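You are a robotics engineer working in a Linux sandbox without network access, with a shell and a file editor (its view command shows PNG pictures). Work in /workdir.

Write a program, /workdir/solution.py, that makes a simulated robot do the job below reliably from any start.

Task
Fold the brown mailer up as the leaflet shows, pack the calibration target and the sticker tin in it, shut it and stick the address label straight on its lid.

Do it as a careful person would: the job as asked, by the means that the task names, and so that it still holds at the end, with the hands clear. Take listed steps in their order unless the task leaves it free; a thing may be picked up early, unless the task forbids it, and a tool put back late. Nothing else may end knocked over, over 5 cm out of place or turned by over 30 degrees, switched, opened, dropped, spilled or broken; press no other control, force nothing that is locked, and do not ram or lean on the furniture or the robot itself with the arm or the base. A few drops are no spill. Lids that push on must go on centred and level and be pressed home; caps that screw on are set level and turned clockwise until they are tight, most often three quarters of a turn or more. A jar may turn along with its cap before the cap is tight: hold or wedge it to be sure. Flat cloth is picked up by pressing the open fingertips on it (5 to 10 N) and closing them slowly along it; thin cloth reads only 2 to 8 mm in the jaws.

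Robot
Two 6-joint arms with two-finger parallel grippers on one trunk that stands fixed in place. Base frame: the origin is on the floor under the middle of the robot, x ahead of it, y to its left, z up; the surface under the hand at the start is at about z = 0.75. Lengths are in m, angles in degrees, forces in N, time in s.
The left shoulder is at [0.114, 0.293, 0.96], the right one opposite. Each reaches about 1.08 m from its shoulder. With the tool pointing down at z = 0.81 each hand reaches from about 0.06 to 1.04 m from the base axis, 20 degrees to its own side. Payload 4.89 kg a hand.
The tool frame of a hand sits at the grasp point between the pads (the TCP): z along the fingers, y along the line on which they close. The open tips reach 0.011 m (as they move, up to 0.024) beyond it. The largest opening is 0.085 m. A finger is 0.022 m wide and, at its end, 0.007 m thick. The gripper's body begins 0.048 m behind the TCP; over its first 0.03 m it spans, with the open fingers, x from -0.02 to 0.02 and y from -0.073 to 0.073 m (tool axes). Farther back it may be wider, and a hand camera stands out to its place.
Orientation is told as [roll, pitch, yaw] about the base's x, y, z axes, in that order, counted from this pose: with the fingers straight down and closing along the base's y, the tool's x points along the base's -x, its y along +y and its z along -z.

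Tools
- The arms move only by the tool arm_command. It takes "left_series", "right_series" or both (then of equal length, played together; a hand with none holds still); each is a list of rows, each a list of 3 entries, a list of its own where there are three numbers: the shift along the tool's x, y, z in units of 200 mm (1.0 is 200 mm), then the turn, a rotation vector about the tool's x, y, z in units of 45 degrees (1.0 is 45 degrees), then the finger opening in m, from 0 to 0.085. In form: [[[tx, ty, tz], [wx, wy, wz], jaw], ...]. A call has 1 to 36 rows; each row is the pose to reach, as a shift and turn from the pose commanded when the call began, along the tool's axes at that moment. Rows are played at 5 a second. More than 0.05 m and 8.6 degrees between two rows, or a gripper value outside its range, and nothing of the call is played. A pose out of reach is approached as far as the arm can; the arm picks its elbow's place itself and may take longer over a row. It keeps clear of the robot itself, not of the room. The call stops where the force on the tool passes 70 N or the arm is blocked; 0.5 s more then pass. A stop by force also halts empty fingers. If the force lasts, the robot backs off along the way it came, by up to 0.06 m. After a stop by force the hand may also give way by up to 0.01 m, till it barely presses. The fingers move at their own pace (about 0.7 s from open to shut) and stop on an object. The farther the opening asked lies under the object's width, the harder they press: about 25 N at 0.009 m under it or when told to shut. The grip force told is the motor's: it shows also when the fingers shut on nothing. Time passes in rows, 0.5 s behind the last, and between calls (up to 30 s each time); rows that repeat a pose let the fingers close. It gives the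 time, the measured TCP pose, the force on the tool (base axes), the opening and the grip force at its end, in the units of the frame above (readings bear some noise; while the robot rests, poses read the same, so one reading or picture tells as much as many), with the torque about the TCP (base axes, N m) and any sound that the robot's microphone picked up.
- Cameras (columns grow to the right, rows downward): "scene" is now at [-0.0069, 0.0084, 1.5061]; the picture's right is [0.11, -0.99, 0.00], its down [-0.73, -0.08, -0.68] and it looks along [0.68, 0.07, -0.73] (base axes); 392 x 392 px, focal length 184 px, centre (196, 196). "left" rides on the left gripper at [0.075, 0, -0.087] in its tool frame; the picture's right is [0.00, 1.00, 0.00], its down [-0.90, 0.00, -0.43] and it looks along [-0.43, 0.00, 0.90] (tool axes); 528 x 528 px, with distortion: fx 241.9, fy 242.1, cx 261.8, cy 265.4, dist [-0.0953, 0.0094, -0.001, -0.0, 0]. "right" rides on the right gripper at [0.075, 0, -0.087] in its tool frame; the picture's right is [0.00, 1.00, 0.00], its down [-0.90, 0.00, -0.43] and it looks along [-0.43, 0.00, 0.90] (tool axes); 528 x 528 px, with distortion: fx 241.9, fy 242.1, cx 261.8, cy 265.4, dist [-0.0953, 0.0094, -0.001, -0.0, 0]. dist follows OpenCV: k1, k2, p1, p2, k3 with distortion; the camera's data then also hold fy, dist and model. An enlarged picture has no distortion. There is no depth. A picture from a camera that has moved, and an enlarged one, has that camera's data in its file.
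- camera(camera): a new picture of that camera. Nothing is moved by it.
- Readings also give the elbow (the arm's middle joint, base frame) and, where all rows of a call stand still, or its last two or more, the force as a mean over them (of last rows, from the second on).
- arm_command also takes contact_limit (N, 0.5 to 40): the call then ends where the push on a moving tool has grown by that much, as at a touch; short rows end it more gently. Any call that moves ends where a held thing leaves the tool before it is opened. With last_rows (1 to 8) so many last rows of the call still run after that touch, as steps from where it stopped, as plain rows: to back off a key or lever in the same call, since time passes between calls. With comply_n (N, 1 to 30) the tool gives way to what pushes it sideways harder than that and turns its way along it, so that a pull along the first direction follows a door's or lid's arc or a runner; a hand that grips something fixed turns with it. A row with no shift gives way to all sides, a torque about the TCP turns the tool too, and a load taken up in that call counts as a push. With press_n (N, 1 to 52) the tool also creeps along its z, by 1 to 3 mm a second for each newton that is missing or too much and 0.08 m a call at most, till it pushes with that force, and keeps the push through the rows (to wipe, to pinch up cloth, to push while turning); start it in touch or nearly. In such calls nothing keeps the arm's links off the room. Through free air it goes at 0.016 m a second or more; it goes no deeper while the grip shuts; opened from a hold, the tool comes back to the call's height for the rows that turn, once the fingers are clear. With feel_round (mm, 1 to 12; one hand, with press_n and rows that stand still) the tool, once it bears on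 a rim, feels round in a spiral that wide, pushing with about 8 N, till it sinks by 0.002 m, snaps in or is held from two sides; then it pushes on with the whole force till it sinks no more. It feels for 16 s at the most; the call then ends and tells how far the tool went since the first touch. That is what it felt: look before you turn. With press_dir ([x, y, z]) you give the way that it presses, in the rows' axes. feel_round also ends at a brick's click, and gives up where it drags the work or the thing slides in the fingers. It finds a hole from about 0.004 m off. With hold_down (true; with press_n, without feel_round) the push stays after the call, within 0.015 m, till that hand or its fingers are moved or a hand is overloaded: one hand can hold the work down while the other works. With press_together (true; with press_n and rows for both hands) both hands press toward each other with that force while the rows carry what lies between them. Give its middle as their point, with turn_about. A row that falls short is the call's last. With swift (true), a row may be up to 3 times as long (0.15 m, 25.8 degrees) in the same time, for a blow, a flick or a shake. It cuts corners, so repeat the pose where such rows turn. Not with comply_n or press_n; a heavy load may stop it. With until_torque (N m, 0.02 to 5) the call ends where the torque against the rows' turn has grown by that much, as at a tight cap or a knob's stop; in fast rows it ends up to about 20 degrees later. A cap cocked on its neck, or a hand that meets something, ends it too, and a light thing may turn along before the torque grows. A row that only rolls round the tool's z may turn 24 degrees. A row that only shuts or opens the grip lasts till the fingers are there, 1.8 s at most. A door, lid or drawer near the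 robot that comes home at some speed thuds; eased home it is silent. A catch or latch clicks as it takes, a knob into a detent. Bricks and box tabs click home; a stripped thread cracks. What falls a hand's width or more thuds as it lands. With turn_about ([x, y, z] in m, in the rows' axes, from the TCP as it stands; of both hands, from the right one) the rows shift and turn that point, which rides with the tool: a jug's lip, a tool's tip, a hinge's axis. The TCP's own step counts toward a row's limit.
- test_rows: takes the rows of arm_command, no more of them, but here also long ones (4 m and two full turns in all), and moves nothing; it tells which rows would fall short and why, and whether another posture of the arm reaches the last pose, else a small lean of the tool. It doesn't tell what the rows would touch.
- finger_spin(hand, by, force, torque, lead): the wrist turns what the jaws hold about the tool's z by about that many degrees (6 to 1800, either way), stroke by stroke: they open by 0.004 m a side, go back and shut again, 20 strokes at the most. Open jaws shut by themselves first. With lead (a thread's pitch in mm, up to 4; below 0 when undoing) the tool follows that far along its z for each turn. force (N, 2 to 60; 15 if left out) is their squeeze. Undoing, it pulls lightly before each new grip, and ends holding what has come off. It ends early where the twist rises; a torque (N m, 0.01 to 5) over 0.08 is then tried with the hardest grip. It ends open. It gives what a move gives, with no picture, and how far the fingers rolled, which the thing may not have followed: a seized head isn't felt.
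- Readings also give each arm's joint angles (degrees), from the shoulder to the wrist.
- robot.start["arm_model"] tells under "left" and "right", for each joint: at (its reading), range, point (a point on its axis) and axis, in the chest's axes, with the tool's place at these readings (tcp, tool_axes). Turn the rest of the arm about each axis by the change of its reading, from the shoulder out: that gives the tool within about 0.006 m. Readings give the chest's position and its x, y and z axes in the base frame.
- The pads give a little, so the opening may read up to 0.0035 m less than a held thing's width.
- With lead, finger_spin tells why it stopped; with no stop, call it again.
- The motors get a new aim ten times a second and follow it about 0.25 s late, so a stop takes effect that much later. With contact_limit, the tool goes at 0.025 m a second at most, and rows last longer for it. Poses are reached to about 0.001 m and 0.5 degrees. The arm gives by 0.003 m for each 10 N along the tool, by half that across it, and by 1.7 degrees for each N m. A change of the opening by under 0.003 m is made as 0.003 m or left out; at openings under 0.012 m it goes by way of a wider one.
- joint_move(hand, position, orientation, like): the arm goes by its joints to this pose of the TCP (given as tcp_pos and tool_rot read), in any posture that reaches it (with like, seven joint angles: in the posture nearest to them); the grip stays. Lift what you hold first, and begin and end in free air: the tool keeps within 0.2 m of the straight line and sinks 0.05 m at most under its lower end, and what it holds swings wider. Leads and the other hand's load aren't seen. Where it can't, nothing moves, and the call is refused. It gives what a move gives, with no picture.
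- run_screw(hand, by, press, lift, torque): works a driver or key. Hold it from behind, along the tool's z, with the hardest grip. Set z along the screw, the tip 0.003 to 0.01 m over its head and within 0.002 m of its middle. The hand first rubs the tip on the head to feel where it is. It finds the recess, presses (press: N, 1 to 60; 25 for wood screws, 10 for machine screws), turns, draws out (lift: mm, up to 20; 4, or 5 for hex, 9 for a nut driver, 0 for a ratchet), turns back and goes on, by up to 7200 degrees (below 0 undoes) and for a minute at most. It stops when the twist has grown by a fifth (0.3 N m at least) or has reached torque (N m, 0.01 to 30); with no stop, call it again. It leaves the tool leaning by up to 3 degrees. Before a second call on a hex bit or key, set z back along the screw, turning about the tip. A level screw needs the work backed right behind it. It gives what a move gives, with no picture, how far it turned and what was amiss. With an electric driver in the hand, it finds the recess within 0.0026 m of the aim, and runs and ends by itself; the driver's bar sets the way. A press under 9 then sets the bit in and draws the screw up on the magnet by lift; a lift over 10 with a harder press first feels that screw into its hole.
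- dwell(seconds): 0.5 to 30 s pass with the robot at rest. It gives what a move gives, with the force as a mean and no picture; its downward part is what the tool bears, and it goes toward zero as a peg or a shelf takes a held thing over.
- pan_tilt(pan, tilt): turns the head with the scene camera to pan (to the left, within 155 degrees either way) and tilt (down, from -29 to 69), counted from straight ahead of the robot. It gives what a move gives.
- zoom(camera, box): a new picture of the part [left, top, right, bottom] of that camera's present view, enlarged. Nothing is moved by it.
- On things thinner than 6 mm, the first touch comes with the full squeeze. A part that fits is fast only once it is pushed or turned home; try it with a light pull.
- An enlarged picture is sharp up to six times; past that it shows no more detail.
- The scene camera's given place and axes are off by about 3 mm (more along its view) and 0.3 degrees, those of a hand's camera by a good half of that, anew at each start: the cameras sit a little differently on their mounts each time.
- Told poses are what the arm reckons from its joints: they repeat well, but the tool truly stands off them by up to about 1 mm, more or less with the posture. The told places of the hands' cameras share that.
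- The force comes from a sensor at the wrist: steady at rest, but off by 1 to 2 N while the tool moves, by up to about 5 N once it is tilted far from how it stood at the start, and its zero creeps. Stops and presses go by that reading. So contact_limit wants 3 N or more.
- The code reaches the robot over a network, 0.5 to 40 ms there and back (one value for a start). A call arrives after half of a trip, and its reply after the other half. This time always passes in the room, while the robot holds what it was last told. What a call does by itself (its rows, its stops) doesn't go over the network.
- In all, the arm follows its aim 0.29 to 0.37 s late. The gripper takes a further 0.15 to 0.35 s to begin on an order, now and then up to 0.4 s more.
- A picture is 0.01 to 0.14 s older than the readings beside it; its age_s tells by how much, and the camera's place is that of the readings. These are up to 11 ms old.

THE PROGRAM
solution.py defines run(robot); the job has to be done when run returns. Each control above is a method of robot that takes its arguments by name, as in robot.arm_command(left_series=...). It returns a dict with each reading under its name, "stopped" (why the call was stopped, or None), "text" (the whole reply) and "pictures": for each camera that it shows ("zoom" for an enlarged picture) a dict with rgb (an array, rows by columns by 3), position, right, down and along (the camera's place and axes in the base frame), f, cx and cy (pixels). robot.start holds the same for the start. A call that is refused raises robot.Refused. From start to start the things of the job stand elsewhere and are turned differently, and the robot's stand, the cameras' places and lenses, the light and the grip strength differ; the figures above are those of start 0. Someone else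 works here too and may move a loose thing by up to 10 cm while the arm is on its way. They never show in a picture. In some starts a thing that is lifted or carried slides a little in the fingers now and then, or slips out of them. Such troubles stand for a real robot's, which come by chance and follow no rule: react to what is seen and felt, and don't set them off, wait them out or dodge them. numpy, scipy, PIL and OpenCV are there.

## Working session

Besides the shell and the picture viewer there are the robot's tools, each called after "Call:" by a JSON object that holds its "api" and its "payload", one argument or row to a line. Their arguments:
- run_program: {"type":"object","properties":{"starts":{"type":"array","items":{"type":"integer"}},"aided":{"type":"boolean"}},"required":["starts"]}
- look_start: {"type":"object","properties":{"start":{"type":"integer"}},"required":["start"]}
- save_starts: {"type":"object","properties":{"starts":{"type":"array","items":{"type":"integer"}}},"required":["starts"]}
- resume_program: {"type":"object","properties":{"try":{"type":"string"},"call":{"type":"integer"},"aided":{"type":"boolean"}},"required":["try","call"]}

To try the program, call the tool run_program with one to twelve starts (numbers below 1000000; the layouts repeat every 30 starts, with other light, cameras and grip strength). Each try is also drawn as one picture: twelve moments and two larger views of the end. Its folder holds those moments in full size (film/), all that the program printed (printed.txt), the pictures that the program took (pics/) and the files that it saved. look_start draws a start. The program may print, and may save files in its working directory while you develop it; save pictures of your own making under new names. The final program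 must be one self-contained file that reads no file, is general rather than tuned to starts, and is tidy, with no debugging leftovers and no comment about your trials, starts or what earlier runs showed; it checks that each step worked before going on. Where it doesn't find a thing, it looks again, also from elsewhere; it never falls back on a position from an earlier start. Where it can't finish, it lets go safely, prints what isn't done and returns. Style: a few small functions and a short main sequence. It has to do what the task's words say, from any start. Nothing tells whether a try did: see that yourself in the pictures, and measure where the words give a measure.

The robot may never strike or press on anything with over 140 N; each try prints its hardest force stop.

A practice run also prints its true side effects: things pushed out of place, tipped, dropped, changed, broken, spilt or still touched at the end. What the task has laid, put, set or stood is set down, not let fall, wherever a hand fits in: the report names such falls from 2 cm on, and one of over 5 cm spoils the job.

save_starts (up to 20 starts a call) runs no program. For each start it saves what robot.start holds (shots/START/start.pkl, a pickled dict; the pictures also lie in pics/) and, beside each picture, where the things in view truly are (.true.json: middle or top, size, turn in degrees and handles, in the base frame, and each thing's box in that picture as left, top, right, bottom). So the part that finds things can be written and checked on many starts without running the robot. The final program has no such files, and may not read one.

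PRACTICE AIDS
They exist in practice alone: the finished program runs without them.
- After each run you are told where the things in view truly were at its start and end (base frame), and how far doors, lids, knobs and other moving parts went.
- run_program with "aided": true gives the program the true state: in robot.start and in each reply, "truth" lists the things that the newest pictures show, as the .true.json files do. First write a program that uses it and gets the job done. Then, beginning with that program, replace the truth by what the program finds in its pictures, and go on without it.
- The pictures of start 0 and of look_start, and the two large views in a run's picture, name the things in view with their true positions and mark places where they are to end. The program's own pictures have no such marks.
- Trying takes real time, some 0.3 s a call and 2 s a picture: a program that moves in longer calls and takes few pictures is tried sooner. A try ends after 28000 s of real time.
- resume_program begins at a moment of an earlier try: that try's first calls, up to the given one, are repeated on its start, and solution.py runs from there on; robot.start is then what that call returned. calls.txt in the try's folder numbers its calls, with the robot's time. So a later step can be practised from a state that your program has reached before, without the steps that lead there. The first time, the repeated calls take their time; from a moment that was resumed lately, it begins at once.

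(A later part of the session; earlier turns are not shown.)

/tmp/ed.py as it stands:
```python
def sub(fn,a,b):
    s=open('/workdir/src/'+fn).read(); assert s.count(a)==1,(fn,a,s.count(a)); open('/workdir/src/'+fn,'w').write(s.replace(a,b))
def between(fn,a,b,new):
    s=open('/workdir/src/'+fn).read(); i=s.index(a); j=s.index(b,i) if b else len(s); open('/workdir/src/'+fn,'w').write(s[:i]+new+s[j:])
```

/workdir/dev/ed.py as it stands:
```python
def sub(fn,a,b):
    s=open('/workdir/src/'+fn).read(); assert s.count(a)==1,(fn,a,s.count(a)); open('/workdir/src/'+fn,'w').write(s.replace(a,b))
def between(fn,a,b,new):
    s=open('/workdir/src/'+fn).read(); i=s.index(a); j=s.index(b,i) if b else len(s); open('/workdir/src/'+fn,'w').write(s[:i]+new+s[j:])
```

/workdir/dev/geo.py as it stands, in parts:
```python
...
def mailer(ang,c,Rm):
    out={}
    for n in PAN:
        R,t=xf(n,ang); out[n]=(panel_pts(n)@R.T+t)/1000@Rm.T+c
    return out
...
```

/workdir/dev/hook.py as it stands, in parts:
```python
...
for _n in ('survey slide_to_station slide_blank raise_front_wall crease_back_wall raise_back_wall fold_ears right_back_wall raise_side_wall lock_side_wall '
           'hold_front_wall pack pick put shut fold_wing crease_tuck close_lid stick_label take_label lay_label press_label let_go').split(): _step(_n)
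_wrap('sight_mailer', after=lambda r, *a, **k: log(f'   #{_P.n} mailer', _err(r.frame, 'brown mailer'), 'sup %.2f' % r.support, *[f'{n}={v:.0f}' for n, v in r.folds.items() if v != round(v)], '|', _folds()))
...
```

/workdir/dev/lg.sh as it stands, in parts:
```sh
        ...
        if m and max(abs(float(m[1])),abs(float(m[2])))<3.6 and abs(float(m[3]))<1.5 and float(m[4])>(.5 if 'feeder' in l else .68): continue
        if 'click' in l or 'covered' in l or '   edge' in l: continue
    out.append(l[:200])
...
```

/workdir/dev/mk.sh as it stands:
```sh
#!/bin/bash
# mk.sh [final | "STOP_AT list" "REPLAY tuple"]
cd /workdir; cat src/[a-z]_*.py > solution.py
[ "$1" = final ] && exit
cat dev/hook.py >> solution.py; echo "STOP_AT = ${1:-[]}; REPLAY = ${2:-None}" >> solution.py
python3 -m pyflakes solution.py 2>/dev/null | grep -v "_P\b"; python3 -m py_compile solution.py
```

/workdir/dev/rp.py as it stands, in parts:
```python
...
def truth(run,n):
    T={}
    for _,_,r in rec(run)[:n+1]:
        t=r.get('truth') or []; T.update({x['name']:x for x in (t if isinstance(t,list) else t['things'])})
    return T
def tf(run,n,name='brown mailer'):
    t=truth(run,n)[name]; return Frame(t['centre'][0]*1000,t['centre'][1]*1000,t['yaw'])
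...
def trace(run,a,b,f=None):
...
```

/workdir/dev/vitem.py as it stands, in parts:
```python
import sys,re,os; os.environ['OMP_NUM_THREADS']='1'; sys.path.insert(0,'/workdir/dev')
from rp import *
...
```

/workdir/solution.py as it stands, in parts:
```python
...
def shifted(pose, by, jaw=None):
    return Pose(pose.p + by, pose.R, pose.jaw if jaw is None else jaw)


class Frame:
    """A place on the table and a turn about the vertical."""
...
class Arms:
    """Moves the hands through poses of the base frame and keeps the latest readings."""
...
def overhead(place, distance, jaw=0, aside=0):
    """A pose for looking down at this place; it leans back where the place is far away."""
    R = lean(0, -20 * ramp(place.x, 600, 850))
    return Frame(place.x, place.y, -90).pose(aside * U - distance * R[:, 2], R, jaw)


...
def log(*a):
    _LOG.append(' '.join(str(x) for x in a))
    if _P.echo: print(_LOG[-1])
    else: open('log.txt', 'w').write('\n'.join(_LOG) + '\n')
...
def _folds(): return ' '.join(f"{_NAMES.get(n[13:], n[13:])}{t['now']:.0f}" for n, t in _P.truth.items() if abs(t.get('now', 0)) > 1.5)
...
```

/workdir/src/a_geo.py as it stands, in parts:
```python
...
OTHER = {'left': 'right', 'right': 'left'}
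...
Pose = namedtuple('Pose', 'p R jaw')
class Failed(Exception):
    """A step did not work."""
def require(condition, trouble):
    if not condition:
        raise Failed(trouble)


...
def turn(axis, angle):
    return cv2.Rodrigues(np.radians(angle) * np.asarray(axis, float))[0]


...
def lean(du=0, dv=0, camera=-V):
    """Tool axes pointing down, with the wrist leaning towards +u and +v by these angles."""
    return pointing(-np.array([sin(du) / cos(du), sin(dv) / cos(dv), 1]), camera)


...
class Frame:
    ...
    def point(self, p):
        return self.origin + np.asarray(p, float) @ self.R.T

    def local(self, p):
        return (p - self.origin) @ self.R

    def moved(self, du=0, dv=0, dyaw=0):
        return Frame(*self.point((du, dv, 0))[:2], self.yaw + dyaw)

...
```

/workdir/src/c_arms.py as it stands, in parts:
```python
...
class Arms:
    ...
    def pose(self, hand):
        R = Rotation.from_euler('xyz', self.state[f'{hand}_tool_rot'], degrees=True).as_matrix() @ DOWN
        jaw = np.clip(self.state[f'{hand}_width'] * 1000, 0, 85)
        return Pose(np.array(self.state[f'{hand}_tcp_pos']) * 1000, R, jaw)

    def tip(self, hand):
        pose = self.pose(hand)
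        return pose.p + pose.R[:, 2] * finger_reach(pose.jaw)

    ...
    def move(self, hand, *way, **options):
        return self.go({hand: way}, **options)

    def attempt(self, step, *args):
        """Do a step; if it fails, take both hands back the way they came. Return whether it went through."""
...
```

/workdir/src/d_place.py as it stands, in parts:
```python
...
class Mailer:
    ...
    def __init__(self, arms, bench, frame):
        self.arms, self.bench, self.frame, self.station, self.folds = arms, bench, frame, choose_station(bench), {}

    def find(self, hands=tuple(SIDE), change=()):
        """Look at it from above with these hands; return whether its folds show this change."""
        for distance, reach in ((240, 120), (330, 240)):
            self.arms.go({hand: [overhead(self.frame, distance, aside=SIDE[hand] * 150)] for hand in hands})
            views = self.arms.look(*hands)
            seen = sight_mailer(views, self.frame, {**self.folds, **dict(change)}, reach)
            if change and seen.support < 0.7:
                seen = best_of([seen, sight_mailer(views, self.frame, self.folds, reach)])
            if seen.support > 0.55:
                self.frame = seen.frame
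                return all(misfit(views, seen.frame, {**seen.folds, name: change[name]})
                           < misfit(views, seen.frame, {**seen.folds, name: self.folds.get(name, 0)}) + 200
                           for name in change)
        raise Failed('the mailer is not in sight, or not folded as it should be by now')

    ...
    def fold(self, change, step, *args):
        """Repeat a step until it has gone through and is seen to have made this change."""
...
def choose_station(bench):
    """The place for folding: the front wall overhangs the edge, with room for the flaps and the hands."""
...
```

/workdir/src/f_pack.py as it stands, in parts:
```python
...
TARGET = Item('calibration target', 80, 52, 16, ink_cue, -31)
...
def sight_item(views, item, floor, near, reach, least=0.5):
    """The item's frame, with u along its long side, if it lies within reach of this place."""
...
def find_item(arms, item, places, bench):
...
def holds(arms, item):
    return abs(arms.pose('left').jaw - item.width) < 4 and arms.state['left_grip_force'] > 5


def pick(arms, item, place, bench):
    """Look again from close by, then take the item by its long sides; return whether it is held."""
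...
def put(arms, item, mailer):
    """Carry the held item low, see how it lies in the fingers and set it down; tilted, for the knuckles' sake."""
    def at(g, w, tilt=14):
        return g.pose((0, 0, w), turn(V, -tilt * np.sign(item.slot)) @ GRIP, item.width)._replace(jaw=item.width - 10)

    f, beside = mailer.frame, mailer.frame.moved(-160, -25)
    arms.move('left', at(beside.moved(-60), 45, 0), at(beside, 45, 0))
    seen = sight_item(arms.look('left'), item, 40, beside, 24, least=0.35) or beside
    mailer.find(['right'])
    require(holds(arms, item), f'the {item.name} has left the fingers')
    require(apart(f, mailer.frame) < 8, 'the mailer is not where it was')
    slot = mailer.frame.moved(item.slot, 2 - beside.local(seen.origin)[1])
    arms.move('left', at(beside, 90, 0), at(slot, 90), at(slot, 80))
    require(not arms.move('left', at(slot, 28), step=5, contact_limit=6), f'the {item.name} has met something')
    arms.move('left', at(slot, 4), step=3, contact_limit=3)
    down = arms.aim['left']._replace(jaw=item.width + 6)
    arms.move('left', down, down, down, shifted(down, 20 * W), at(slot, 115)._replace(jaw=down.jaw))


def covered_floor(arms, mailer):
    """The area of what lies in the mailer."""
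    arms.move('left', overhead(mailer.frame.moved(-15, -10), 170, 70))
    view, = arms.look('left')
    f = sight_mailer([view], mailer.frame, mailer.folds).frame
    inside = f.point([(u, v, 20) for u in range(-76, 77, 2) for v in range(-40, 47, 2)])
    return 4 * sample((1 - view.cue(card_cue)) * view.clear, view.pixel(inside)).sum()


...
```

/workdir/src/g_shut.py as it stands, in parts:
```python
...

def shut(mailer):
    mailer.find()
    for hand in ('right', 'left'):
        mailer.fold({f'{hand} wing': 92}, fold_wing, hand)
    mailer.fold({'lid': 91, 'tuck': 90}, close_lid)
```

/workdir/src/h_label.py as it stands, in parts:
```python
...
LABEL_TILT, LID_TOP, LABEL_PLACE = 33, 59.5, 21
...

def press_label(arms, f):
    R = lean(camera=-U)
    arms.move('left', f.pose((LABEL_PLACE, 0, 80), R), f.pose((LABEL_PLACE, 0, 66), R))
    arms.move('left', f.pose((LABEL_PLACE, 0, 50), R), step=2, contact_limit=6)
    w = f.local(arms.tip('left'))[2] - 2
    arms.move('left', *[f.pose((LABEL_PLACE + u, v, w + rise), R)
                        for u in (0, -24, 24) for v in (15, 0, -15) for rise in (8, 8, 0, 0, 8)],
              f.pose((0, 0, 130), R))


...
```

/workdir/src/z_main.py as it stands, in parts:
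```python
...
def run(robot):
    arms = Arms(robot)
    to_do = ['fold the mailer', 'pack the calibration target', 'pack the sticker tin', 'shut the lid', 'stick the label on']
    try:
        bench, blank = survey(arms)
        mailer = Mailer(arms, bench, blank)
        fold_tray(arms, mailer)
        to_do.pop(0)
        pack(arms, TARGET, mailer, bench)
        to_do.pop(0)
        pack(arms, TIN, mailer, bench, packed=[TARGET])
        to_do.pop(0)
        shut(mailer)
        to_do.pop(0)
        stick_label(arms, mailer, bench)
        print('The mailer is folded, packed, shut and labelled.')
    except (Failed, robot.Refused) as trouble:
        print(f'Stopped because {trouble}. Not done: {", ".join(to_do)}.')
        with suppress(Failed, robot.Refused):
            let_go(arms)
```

```bash
cd /workdir; cat > /tmp/e1.py <<'E'
import sys; sys.path.insert(0,'/workdir/dev')
from ed import *
sub('d_place.py',"""        self.arms, self.bench, self.frame, self.station, self.folds = arms, bench, frame, choose_station(bench), {}
""","""        self.arms, self.bench, self.frame, self.station = arms, bench, frame, choose_station(bench)
        self.folds, self.views = {}, []
""")
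sub('d_place.py',"                self.frame = seen.frame\n","                self.frame, self.views = seen.frame, views\n")
sub('f_pack.py',"slot = mailer.frame.moved(item.slot, 2 -","slot = mailer.frame.moved(item.slot, 5 -")
between('f_pack.py',"def covered_floor",None,'''def tip_back(arms, f, hand):
    """The hand on the front wall tips the mailer, so that what lies in it slides out of the tuck flap's way."""
    holder, pivot = OTHER[hand], f.point((0, 53, 0))
    p, R, jaw = arms.aim[holder]
    tips = [turn(f.R @ U, -angle) for angle in (*range(5, 36, 5), *[35] * 5, *range(30, -1, -5))]
    arms.move(holder, *[Pose(pivot + tip @ (p - pivot), tip @ R, jaw) for tip in tips])


def sight_inside(item, mailer):
    """The item's middle in the mailer's frame, if it lies in there."""
    mailer.find()
    seen = sight_item(mailer.views, item, 3, mailer.frame, 56)
    place = seen and mailer.frame.local(seen.origin)
    return place if seen and abs(place[0]) < 70 and abs(place[1]) < 40 else None


def pack(arms, item, mailer, bench):
    places = [bench.board, mailer.station.moved(-210, -25), *[bench.board.moved(u, v) for u in (-90, 90) for v in (-90, 90)]]
    for _ in range(10):
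        inside = None if holds(arms, item) else sight_inside(item, mailer)
        if inside is not None and inside[1] - item.length / 2 > -42:
            return
        mailer.place()
        if inside is not None:
            arms.attempt(hold_front_wall, mailer.frame, mailer.station, 'left', tip_back)
        elif holds(arms, item) or pick(arms, item, find_item(arms, item, places, bench), bench):
            arms.attempt(put, item, mailer)
    raise Failed(f'the {item.name} does not get into the mailer')


''')
sub('z_main.py',", packed=[TARGET])",")")
between('g_shut.py',"def shut(",None,'''def press_lid(arms, f, u, v, force):
    """Press on the lid here with the left fingertips; return the height at which they meet it."""
    R = lean(camera=-U)
    arms.move('left', f.pose((u, v, 110), R), f.pose((u, v, 76), R))
    arms.move('left', f.pose((u, v, 50), R), step=2, contact_limit=force)
    return f.local(arms.tip('left'))[2]


def shut(arms, mailer):
    for hand in ('right', 'left'):
        mailer.fold({f'{hand} wing': 92}, fold_wing, hand)
    mailer.fold({'lid': 91, 'tuck': 90}, close_lid)
    require(press_lid(arms, mailer.frame, 0, -35, 10) < 63, 'the lid does not go home')


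''')
sub('z_main.py',"shut(mailer)","shut(arms, mailer)")
between('h_label.py',"def press_label","    arms.move('left', *[f.pose((LABEL_PLACE + u",'''def press_label(arms, f):
    w, R = press_lid(arms, f, LABEL_PLACE, 0, 6) - 2, lean(camera=-U)
''')
E
python3 /tmp/e1.py; sed -i "s/^_wrap('covered_floor'.*/_wrap('sight_inside', after=lambda r, *a: log(f'   #{_P.n} inside', r if r is None else np.round(r[:2], 1)))\n_wrap('press_lid', after=lambda r, *a: log(f'   #{_P.n} lid height {r:.1f}'))/; s/'hold_front_wall pack/'hold_front_wall tip_back pack/" dev/hook.py; sed -i "s/if 'click' in l or 'covered' in l or/if 'click' in l or 'inside None' in l or 'None sup 0.[012]' in l or 'None sup 0.0' in l or/" dev/lg.sh; grep -n "s pack\|s put\|s shut" runs/051_start12/log.txt; cat src/f_pack.py | sed -n 60,80p
```

```text
38:#147 311s pack calibration target
44:#164 342s put calibration target
50:#177 360s pack sticker tin
54:#187 375s put sticker tin
60:#200 394s shut


def put(arms, item, mailer):
    """Carry the held item low, see how it lies in the fingers and set it down; tilted, for the knuckles' sake."""
    def at(g, w, tilt=14):
        return g.pose((0, 0, w), turn(V, -tilt * np.sign(item.slot)) @ GRIP, item.width)._replace(jaw=item.width - 10)

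    f, beside = mailer.frame, mailer.frame.moved(-160, -25)
    arms.move('left', at(beside.moved(-60), 45, 0), at(beside, 45, 0))
    seen = sight_item(arms.look('left'), item, 40, beside, 24, least=0.35) or beside
    mailer.find(['right'])
    require(holds(arms, item), f'the {item.name} has left the fingers')
    require(apart(f, mailer.frame) < 8, 'the mailer is not where it was')
    slot = mailer.frame.moved(item.slot, 5 - beside.local(seen.origin)[1])
    arms.move('left', at(beside, 90, 0), at(slot, 90), at(slot, 80))
    require(not arms.move('left', at(slot, 28), step=5, contact_limit=6), f'the {item.name} has met something')
    arms.move('left', at(slot, 4), step=3, contact_limit=3)
    down = arms.aim['left']._replace(jaw=item.width + 6)
    arms.move('left', down, down, down, shifted(down, 20 * W), at(slot, 115)._replace(jaw=down.jaw))
```

```bash
cd /workdir; dev/mk.sh "['stick_label']" "('051_start12',147)"; cat >> solution.py <<'E'
_put = put
def put(arms, item, mailer):
    global sight_item
    old = sight_item
    if item is TARGET: sight_item = lambda *a, **k: old(*a, **k).moved(0, 0) and Frame(*(old(*a, **k).origin + mailer.frame.R @ (0, 10, 0))[:2], 0)
    try: _put(arms, item, mailer)
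    finally: sight_item = old
E
```

```text
(no output)
```

Call:
{"api": "resume_program", "payload": {
  "try": "051_start12",
  "call": 147,
  "aided": true
}}

```text
start 12: the program ran to its end; ended at 529 s after 110 calls; force stops 0; side effects: pk mailer lid is still touched; picture: runs/052_start12/film.png
truly, at the start (base frame, m): brown mailer middle [0.64, 0.171, 0.751], turned -131.0 degrees; calibration target middle [0.634, 0.509, 0.766], turned 109.0 degrees; brown mailer inside top [0.643, 0.168, 0.753], turned -131.0 degrees; sticker tin middle [0.551, 0.488, 0.766], turned 97.0 degrees; address label middle [0.533, -0.278, 0.825], turned -70.0 degrees; brown mailer right inner wall middle [0.522, 0.033, 0.751], turned to -0.0 degrees (shut 90.0, open 0.0); brown mailer right wall top middle [0.542, 0.057, 0.751], turned to -0.0 degrees (shut 90.0, open 0.0); brown mailer right outer wall middle [0.563, 0.081, 0.751], turned to -0.0 degrees (shut 90.0, open 0.0); brown mailer right back ear middle [0.63, 0.038, 0.751], turned to 0.0 degrees (shut 90.0, open 0.0); kitting board middle [0.597, 0.5, 0.754], turned 104.0 degrees; brown mailer right lid wing middle [0.697, -0.008, 0.751], turned to 0.0 degrees (shut 90.0, open 0.0); brown mailer right front ear middle [0.51, 0.141, 0.751], turned to -0.0 degrees (shut 90.0, open 0.0); brown mailer back wall middle [0.701, 0.118, 0.751], turned to -0.0 degrees (shut 90.0, open 0.0); brown mailer lid middle [0.761, 0.067, 0.751], turned to -0.0 degrees (shut 90.0, open 0.0); brown mailer front wall middle [0.579, 0.223, 0.751], turned to 0.0 degrees (shut 90.0, open 0.0); label feeder middle [0.591, -0.258, 0.787], turned -70.0 degrees
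truly, at the end (base frame, m): address label middle [0.533, -0.278, 0.825], turned -70.0 degrees; brown mailer lid middle [0.508, 0.07, 0.807], turned to 91.5 degrees (shut 90.0, open 0.0); brown mailer front wall middle [0.456, 0.069, 0.78], turned to 89.3 degrees (shut 90.0, open 0.0); brown mailer tuck flap middle [0.459, 0.069, 0.779], turned to 88.0 degrees (shut 90.0, open 0.0); brown mailer left lid wing middle [0.508, 0.145, 0.786], turned to 95.6 degrees (shut 90.0, open 0.0); brown mailer left wall top middle [0.506, 0.155, 0.81], turned to 89.8 degrees (shut 90.0, open 0.0); brown mailer right lid wing middle [0.51, -0.005, 0.786], turned to 96.2 degrees (shut 90.0, open 0.0); brown mailer right wall top middle [0.509, -0.016, 0.81], turned to 85.0 degrees (shut 90.0, open 0.0); brown mailer back wall middle [0.559, 0.07, 0.781], turned to 91.2 degrees (shut 90.0, open 0.0); brown mailer right inner wall middle [0.509, -0.012, 0.782], turned to 94.3 degrees (shut 90.0, open 0.0); brown mailer left outer wall middle [0.506, 0.158, 0.781], turned to 89.5 degrees (shut 90.0, open 0.0); brown mailer right outer wall middle [0.509, -0.019, 0.781], turned to 89.5 degrees (shut 90.0, open 0.0); label feeder middle [0.591, -0.258, 0.787], turned -70.0 degrees
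truly, parts that move: brown mailer right inner wall turns from 90 (shut) to 0 (open) degrees: -0 at the start, -0 to 109.9 on the way, 94.3 at the end; brown mailer right wall top turns from 90 (shut) to 0 (open) degrees: -0 at the start, -0.9 to 93.6 on the way, 85 at the end; brown mailer right outer wall turns from 90 (shut) to 0 (open) degrees: -0 at the start, -0 to 90.4 on the way, 89.5 at the end; brown mailer right back ear turns from 90 (shut) to 0 (open) degrees: 0 at the start, -30.4 to 133.7 on the way, 89.5 at the end; brown mailer right lid wing turns from 90 (shut) to 0 (open) degrees: 0 at the start, 0 to 168.3 on the way, 96.2 at the end; brown mailer right front ear turns from 90 (shut) to 0 (open) degrees: -0 at the start, -8.4 to 116.2 on the way, 89.4 at the end; brown mailer back wall turns from 90 (shut) to 0 (open) degrees: -0 at the start, -0 to 149 on the way, 91.2 at the end; brown mailer lid turns from 90 (shut) to 0 (open) degrees: -0 at the start, -0 to 91.5 on the way, 91.5 at the end
```

```bash
cd /workdir; sed -n '/s pack cal/,$p' runs/052*/log.txt | cut -c1-120
```

```text
#147 311s pack calibration target
   #151 mailer (462.2,69.3,-89.7) err(-1.3,0.2,0.3) sup 0.94 lid=-1 | Rin94 Rtop85 Rout90 Rbe89 Rfe89 back88 front90 Lfe
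   #151 calibration target None sup 0.01
   #151 inside None
#151 325s hold_front_wall left
   #158 mailer (515.3,70.0,-89.9) err(-0.0,0.3,0.1) sup 0.98 lid=-0 | Rin94 Rtop85 Rout90 Rbe89 Rfe89 back89 front90 Lfe
   #161 calibration target (634.1,510.9,109.6) err(1.7,-0.7,0.6) sup 0.94
#161 345s pick calibration target
   #164 calibration target (634.2,509.3,109.4) err(0.3,-0.3,0.4) sup 0.97
#168 357s put calibration target
   #171 calibration target (490.1,232.3,180.1) err(-0.1,-2.3,0.1) sup 0.86
   #171 calibration target (490.1,232.3,180.1) err(-0.1,-2.3,0.1) sup 0.86
   #174 mailer (514.6,70.1,-90.1) err(-0.1,-0.4,-0.1) sup 0.96 lid=-0 | Rin94 Rtop85 Rout90 Rbe89 Rfe89 back89 front90 L
   #177 stopped in row 7 (left hand): the force on the tool changed by as much
   #182 mailer (515.2,70.7,-89.5) err(-0.7,0.2,0.5) sup 0.97 lid=-1 | Rin94 Rtop85 Rout90 Rbe89 Rfe89 back89 front90 Lfe
   #182 calibration target (510.6,100.7,179.5) err(-0.6,-0.7,0.5) sup 0.97
   #182 inside [-30.   -4.4]
#182 376s hold_front_wall left
#185 385s tip_back left
   #191 mailer (516.0,70.1,-89.6) err(-1.1,-0.0,0.4) sup 0.95 lid=-1 | Rin94 Rtop85 Rout90 Rbe89 Rfe89 back89 front90 Lf
   #191 calibration target (526.2,99.7,180.1) err(-0.2,-0.7,0.1) sup 0.96
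   #191 inside [-29.5  10.4]
#191 396s pack sticker tin
   #195 mailer (515.8,70.2,-89.5) err(-1.2,-0.2,0.5) sup 0.98 lid=-1 | Rin94 Rtop85 Rout90 Rbe89 Rfe89 back89 front90 Lf
   #195 sticker tin None sup 0.00
   #195 inside None
   #198 sticker tin (551.0,488.9,97.6) err(0.9,-0.1,0.6) sup 0.91
#198 404s pick sticker tin
   #201 sticker tin (550.8,487.4,97.4) err(-0.6,0.3,0.4) sup 0.74
#205 416s put sticker tin
   #208 sticker tin (491.9,233.2,0.3) err(-2.9,-3.2,0.3) sup 0.71
   #211 mailer (515.7,69.6,-90.0) err(-0.6,-0.3,0.0) sup 0.98 lid=-0 | Rin94 Rtop85 Rout90 Rbe89 Rfe89 back89 front90 Lf
   #214 stopped in row 7 (left hand): the force on the tool changed by as much
   #219 mailer (516.0,70.4,-89.6) err(-1.4,0.0,0.4) sup 0.98 lid=-1 | Rin94 Rtop85 Rout90 Rbe89 Rfe89 back89 front90 Lfe
   #219 sticker tin (519.1,32.7,1.3) err(-0.1,-0.7,0.3) sup 0.82
   #219 inside [37.7  2.8]
#219 435s shut
#219 435s fold_wing right
   #229 mailer (516.1,70.1,-89.6) err(-1.1,0.1,0.4) sup 0.94 lid=-1 | Rin94 Rtop85 Rout90 Rbe89 Rwing96 Rfe89 back90 fro
#229 459s fold_wing left
   #239 mailer (517.0,71.0,-89.3) err(-1.0,0.0,0.7) sup 0.94 lid=-0 | Rin94 Rtop85 Rout90 Rbe89 Rwing96 Rfe89 back90 fro
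#239 482s close_lid
#239 482s crease_tuck
   #255 mailer (507.3,70.5,-88.9) err(-0.5,-0.7,0.1) sup 0.95 | Rin94 Rtop85 Rout90 Rbe90 Rwing96 Rfe89 back91 lid92 fro
   #257 stopped in row 13 (left hand): the force on the tool changed by as muc
   #257 lid height 57.2
#257 529s stick_label
dev stop
end #257 529s real 361s cpu 31s | Rin94 Rtop85 Rout90 Rbe90 Rwing96 Rfe89 back91 lid92 front89 Lfe89 Lout90 Ltop90 Lin89
```

```bash
cd /workdir; cat > /tmp/e1.py <<'E'
import sys; sys.path.insert(0,'/workdir/dev')
from ed import *
sub('g_shut.py',"""    return f.local(arms.tip('left'))[2]
""","""    height = f.local(arms.tip('left'))[2]
    arms.move('left', f.pose((u, v, 76), R))
    return height
""")
sub('g_shut.py',"""'the lid does not go home')
""","""'the lid does not go home')
    arms.move('left', overhead(mailer.frame, 240, aside=-150))
""")
E
python3 /tmp/e1.py; grep -n "s crease_back" runs/051_start7/log.txt; N=$(grep -m1 "s crease_back" runs/051_start7/log.txt | sed 's/#\([0-9]*\).*/\1/'); echo $N; dev/mk.sh "['hold_front_wall left']" "('051_start7',$N)"; cat >> solution.py <<'E'
_move = Arms.move; _cuts = [5, 15]
def _m(self, hand, *way, **o):
    if hand == 'right' and len(way) == 17 and _cuts and all(p.jaw == 0 for p in way):
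        k = _cuts.pop(0); log('forced loss at row', k)
        _move(self, hand, *way[:k]); _move(self, hand, *[way[k - 1]._replace(jaw=14)] * 3)
        z = way[k - 1].R[:, 2]
        _move(self, hand, shifted(way[k - 1], -65 * z, 14), shifted(way[-1], -40 * way[-1].R[:, 2], 0), way[-1], way[-1]); log(_folds(), _P.truth['brown mailer'])
        return False
    return _move(self, hand, *way, **o)
Arms.move = _m
E
```

```text
16:#49 92s crease_back_wall
49
```

Call:
{"api": "resume_program", "payload": {
  "try": "051_start7",
  "call": 49,
  "aided": true
}}

```text
start 7: the program ran to its end; ended at 201 s after 40 calls; force stops 0; side effects: none; picture: runs/053_start7/film.png
truly, at the start (base frame, m): brown mailer middle [0.701, 0.184, 0.751], turned -173.0 degrees; calibration target middle [0.773, 0.46, 0.766], turned -38.0 degrees; brown mailer inside top [0.702, 0.18, 0.753], turned -173.0 degrees; sticker tin middle [0.832, 0.523, 0.766], turned -50.0 degrees; address label middle [0.655, -0.248, 0.825], turned -107.0 degrees; brown mailer right front ear middle [0.585, 0.249, 0.751], turned to -0.0 degrees (shut 90.0, open 0.0); brown mailer front wall middle [0.691, 0.264, 0.751], turned to 0.0 degrees (shut 90.0, open 0.0); brown mailer right wall top middle [0.552, 0.165, 0.751], turned to -0.0 degrees (shut 90.0, open 0.0); brown mailer right inner wall middle [0.521, 0.161, 0.751], turned to -0.0 degrees (shut 90.0, open 0.0); brown mailer right outer wall middle [0.584, 0.169, 0.751], turned to -0.0 degrees (shut 90.0, open 0.0); brown mailer right lid wing middle [0.624, 0.013, 0.751], turned to 0.0 degrees (shut 90.0, open 0.0); brown mailer right back ear middle [0.605, 0.092, 0.751], turned to 0.0 degrees (shut 90.0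, open 0.0); brown mailer tuck flap middle [0.731, -0.049, 0.751], turned to -0.0 degrees (shut 90.0, open 0.0); kitting board middle [0.799, 0.487, 0.754], turned -43.0 degrees; brown mailer lid middle [0.721, 0.026, 0.751], turned to -0.0 degrees (shut 90.0, open 0.0); label feeder middle [0.713, -0.266, 0.787], turned -107.0 degrees
truly, at the end (base frame, m): brown mailer middle [0.519, 0.065, 0.752], turned -95.0 degrees; calibration target middle [0.773, 0.46, 0.766], turned -38.0 degrees; brown mailer inside top [0.523, 0.065, 0.753], turned -95.0 degrees; sticker tin middle [0.832, 0.523, 0.766], turned -50.0 degrees; address label middle [0.655, -0.248, 0.825], turned -107.0 degrees; brown mailer right lid wing middle [0.567, -0.037, 0.86], turned to 0.2 degrees (shut 90.0, open 0.0); brown mailer left lid wing middle [0.582, 0.159, 0.86], turned to 0.7 degrees (shut 90.0, open 0.0); brown mailer tuck flap middle [0.576, 0.061, 0.935], turned to 0.3 degrees (shut 90.0, open 0.0); brown mailer lid middle [0.575, 0.061, 0.859], turned to 1.0 degrees (shut 90.0, open 0.0); brown mailer right back ear middle [0.568, -0.046, 0.779], turned to -13.0 degrees (shut 90.0, open 0.0); brown mailer left front ear middle [0.47, 0.177, 0.778], turned to -0.8 degrees (shut 90.0, open 0.0); brown mailer right front ear middle [0.453, -0.037, 0.778], turned to -0.7 degrees (shut 90.0, open 0.0); brown mailer left back ear middle [0.585, 0.167, 0.779], turned to -13.0 degrees (shut 90.0, open 0.0); brown mailer right wall top middle [0.507, -0.084, 0.752], turned to -0.8 degrees (shut 90.0, open 0.0); brown mailer right inner wall middle [0.505, -0.116, 0.752], turned to 0.7 degrees (shut 90.0, open 0.0); brown mailer right outer wall middle [0.51, -0.052, 0.752], turned to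 0.1 degrees (shut 90.0, open 0.0)
truly, parts that move: brown mailer right front ear turns from 90 (shut) to 0 (open) degrees: -0 at the start, -8.3 to -0 on the way, -0.7 at the end; brown mailer front wall turns from 90 (shut) to 0 (open) degrees: 0 at the start, -1 to 138.8 on the way, 77.3 at the end; brown mailer right wall top turns from 90 (shut) to 0 (open) degrees: -0 at the start, -0.9 to 0.1 on the way, -0.8 at the end; brown mailer right inner wall turns from 90 (shut) to 0 (open) degrees: -0 at the start, -0 to 1 on the way, 0.7 at the end; brown mailer right outer wall turns from 90 (shut) to 0 (open) degrees: -0 at the start, -0 to 0.4 on the way, 0.1 at the end; brown mailer right lid wing turns from 90 (shut) to 0 (open) degrees: 0 at the start, 0 to 0.2 on the way, 0.2 at the end; brown mailer right back ear turns from 90 (shut) to 0 (open) degrees: 0 at the start, -30.5 to 0.2 on the way, -13 at the end; brown mailer tuck flap turns from 90 (shut) to 0 (open) degrees: -0 at the start, -0 to 0.3 on the way, 0.3 at the end
```

```bash
cd /workdir; sed -n '/s crease_back/,$p' runs/053*/log.txt | cut -c1-190; cat > /tmp/t.py <<'E'
import sys; sys.path.insert(0,'/workdir/dev')
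from rp import *
trace('053_start7',50,78,tf('053_start7',49))
E
python3 /tmp/t.py | cut -c1-170
```

```text
#49 92s crease_back_wall
   #52 stopped in row 3 (left hand): the force on the tool changed by as much
forced loss at row 5
front82 {'name': 'brown mailer', 'centre': [0.524, 0.063, 0.752], 'size': [0.176, 0.103, 0.003], 'yaw': -95.0, 'tilt': 0, 'foot_top_z': [0.75, 0.753]}
forced loss at row 15
front82 back30 {'name': 'brown mailer', 'centre': [0.53, 0.062, 0.778], 'size': [0.176, 0.103, 0.003], 'yaw': -95.0, 'tilt': 30, 'foot_top_z': [0.751, 0.805]}
   #75 mailer (521.4,64.1,-95.6) err(-0.0,-0.6,0.4) sup 0.94 front=78 back=36 lid=4 | front78 back39
#75 166s raise_back_wall
   #78 stopped in row 3 (right hand): the force on the tool changed by as muc
   #89 mailer (518.2,65.1,-94.6) err(-0.0,-0.8,0.4) sup 0.90 front=79 back=86 lid=3 | front77 Rbe-13 back88 Lbe-13
#89 201s hold_front_wall left
dev stop
end #89 201s real 183s cpu 12s | front77 Rbe-13 back88 Lbe-13
50 105s arm 12 L[-44.   94.8  59.9] F[ 0.7  2.  -0.9] j0.0 R[ 45.6  19.4 137.2] F[-0.9 -1.  -0.1] j70.4   (array([0., 0.]), 0, 0) 
51 106s arm 2 L[-44.2  95.2  13.7] F[0.8 2.  0.2] j0.0   (array([0., 0.]), 0, 0) 
52 107s arm 3 L[-44.2  95.2   8.3] F[0.9 1.7 2.6] j0.0 stopped in row 3 (left hand): the force   (array([-0.,  1.]), 0, 0) 
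53 109s arm 5 L[-44.2  95.4   7. ] F[ 0.5  0.7 16.2] j0.0   (array([-0.,  1.]), 0, 0) 
54 112s arm 13 R[ 45.2 -52.7  11.5] F[-2.8  5.2  0.3] j3.2   (array([0., 0.]), -1, 0) front84
55 114s arm 5 R[ 46.4 -41.9  53.4] F[ 1.  -1.9 -2. ] j2.7   (array([1., 3.]), 0, 21) front89 lid6 back15
56 115s arm 3 R[ 46.2 -41.7  53.7] F[-0.3 -1.5 -0.4] j13.9   (array([1., 0.]), 0, 5) front94 back4
57 117s arm 7 R[ 46.   45.5 111.4] F[-0.5 -0.7 -0.1] j0.0   (array([1., 0.]), 0, 0) front82
58 123s dwe 0 L[-43.4  95.    7. ] F[ 0.9  0.9 15.8] j0.0 R[ 46.1  45.4 111.4] F[-0.7 -0.4  0.1] j0.0   (array([1., 0.]), 0, 0) 
59 124s arm 2 R[ 46.6  88.4 173.3] F[-0.8 -0.8  0. ] j70.7   (array([1., 0.]), 0, 0) 
60 128s arm 14 R[ 45.6 -53.3  10.8] F[-2.2  4.2  0.5] j2.7   (array([ 1., -1.]), -1, 0) front84
61 131s arm 15 R[ 46.9  26.1 108.2] F[ 0.9 -3.1 -0.6] j2.7   (array([ 2., 36.]), 0, 73) front53 back72
62 133s arm 3 R[ 45.6  27.2 107.8] F[-1.  -2.1 -0.2] j13.9   (array([ 2., 24.]), 0, 58) front83 back57
63 135s arm 5 R[ 45.7  45.2 111.5] F[-0.9 -1.1  0.1] j0.0   (array([1., 6.]), 0, 30) back30
64 140s dwe 0 L[-43.4  95.3   7.2] F[ 1.3  2.  14.7] j0.0 R[ 45.8  45.1 111.6] F[-1.  -0.7  0.2] j0.0   (array([1., 6.]), 0, 30) 
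65 142s arm 2 R[ 45.9  89.3 173.2] F[-0.5 -0.7 -0.4] j70.4   (array([1., 6.]), 0, 30) 
66 145s arm 14 R[ 45.2 -53.4  11.3] F[-2.5  3.7  0.6] j2.7   (array([ 1., -1.]), -1, 2) back2
67 149s arm 17 R[ 46.7  44.5 111.1] F[ 3.  -3.5 -0.2] j2.7   (array([ 2., 45.]), 0, 85) front40 lid2 back83
68 155s dwe 0 L[-43.   94.8   7.4] F[ 2.7  2.6 13.7] j0.0 R[ 46.5  44.6 111. ] F[ 2.4 -2.9 -0.5] j2.7   (array([ 2., 45.]), 0, 85) 
69 157s arm 9 R[ 45.2 -23.9  76. ] F[-3.8  1.8 -1.2] j2.7   (array([ 1., 11.]), -1, 42) front82 back42
70 159s arm 7 L[-189.1  188.7  100.2] F[1.5 0.8 1.2] j0.0 R[ 46.  -24.4  75.3] F[-0.6 -0.4  0.1] j70.0   (array([ 0., 10.]), -1, 39) front78 back39
71 162s arm 9 R[ 45.8 -61.6  85.6] F[0.2 0.  0.4] j70.0   (array([ 0., -2.]), -1, 0) 
72 165s arm 13 L[-148.5  -16.   239.2] F[-0.2  0.4 -0.4] j0.0 R[149.9  10.8 240.2] F[-0.1 -0.1  0. ] j0.0   (array([ 0., -2.]), -1, 0) 
73 166s dwe 0 L[-148.4  -15.8  239.2] F[-0.3  0.2 -0.5] j0.0 R[149.9  10.7 240.3] F[-0.4 -0.1  0.1] j0.0   (array([ 0., -2.]), -1, 0) 
76 170s arm 16 L[-54.2 233.5  43. ] F[1.4 1.5 1.4] j0.0 R[150.4 -24.  100.3] F[ 0.3 -0.7  0.4] j0.0   (array([ 0., -2.]), -1, 0) 
77 171s arm 3 R[160.7   1.   10.3] F[ 0.4 -0.6  0.1] j0.0   (array([ 0., -2.]), -1, 0) 
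78 172s arm 3 R[160.7   1.2   8.1] F[-0.5 -0.3  0.8] j0.0 stopped in row 3 (right hand): the force  (array([ 0., -2.]), -1, 0) 
```

```bash
cd /workdir; dev/mk.sh
```

```text
(no output)
```

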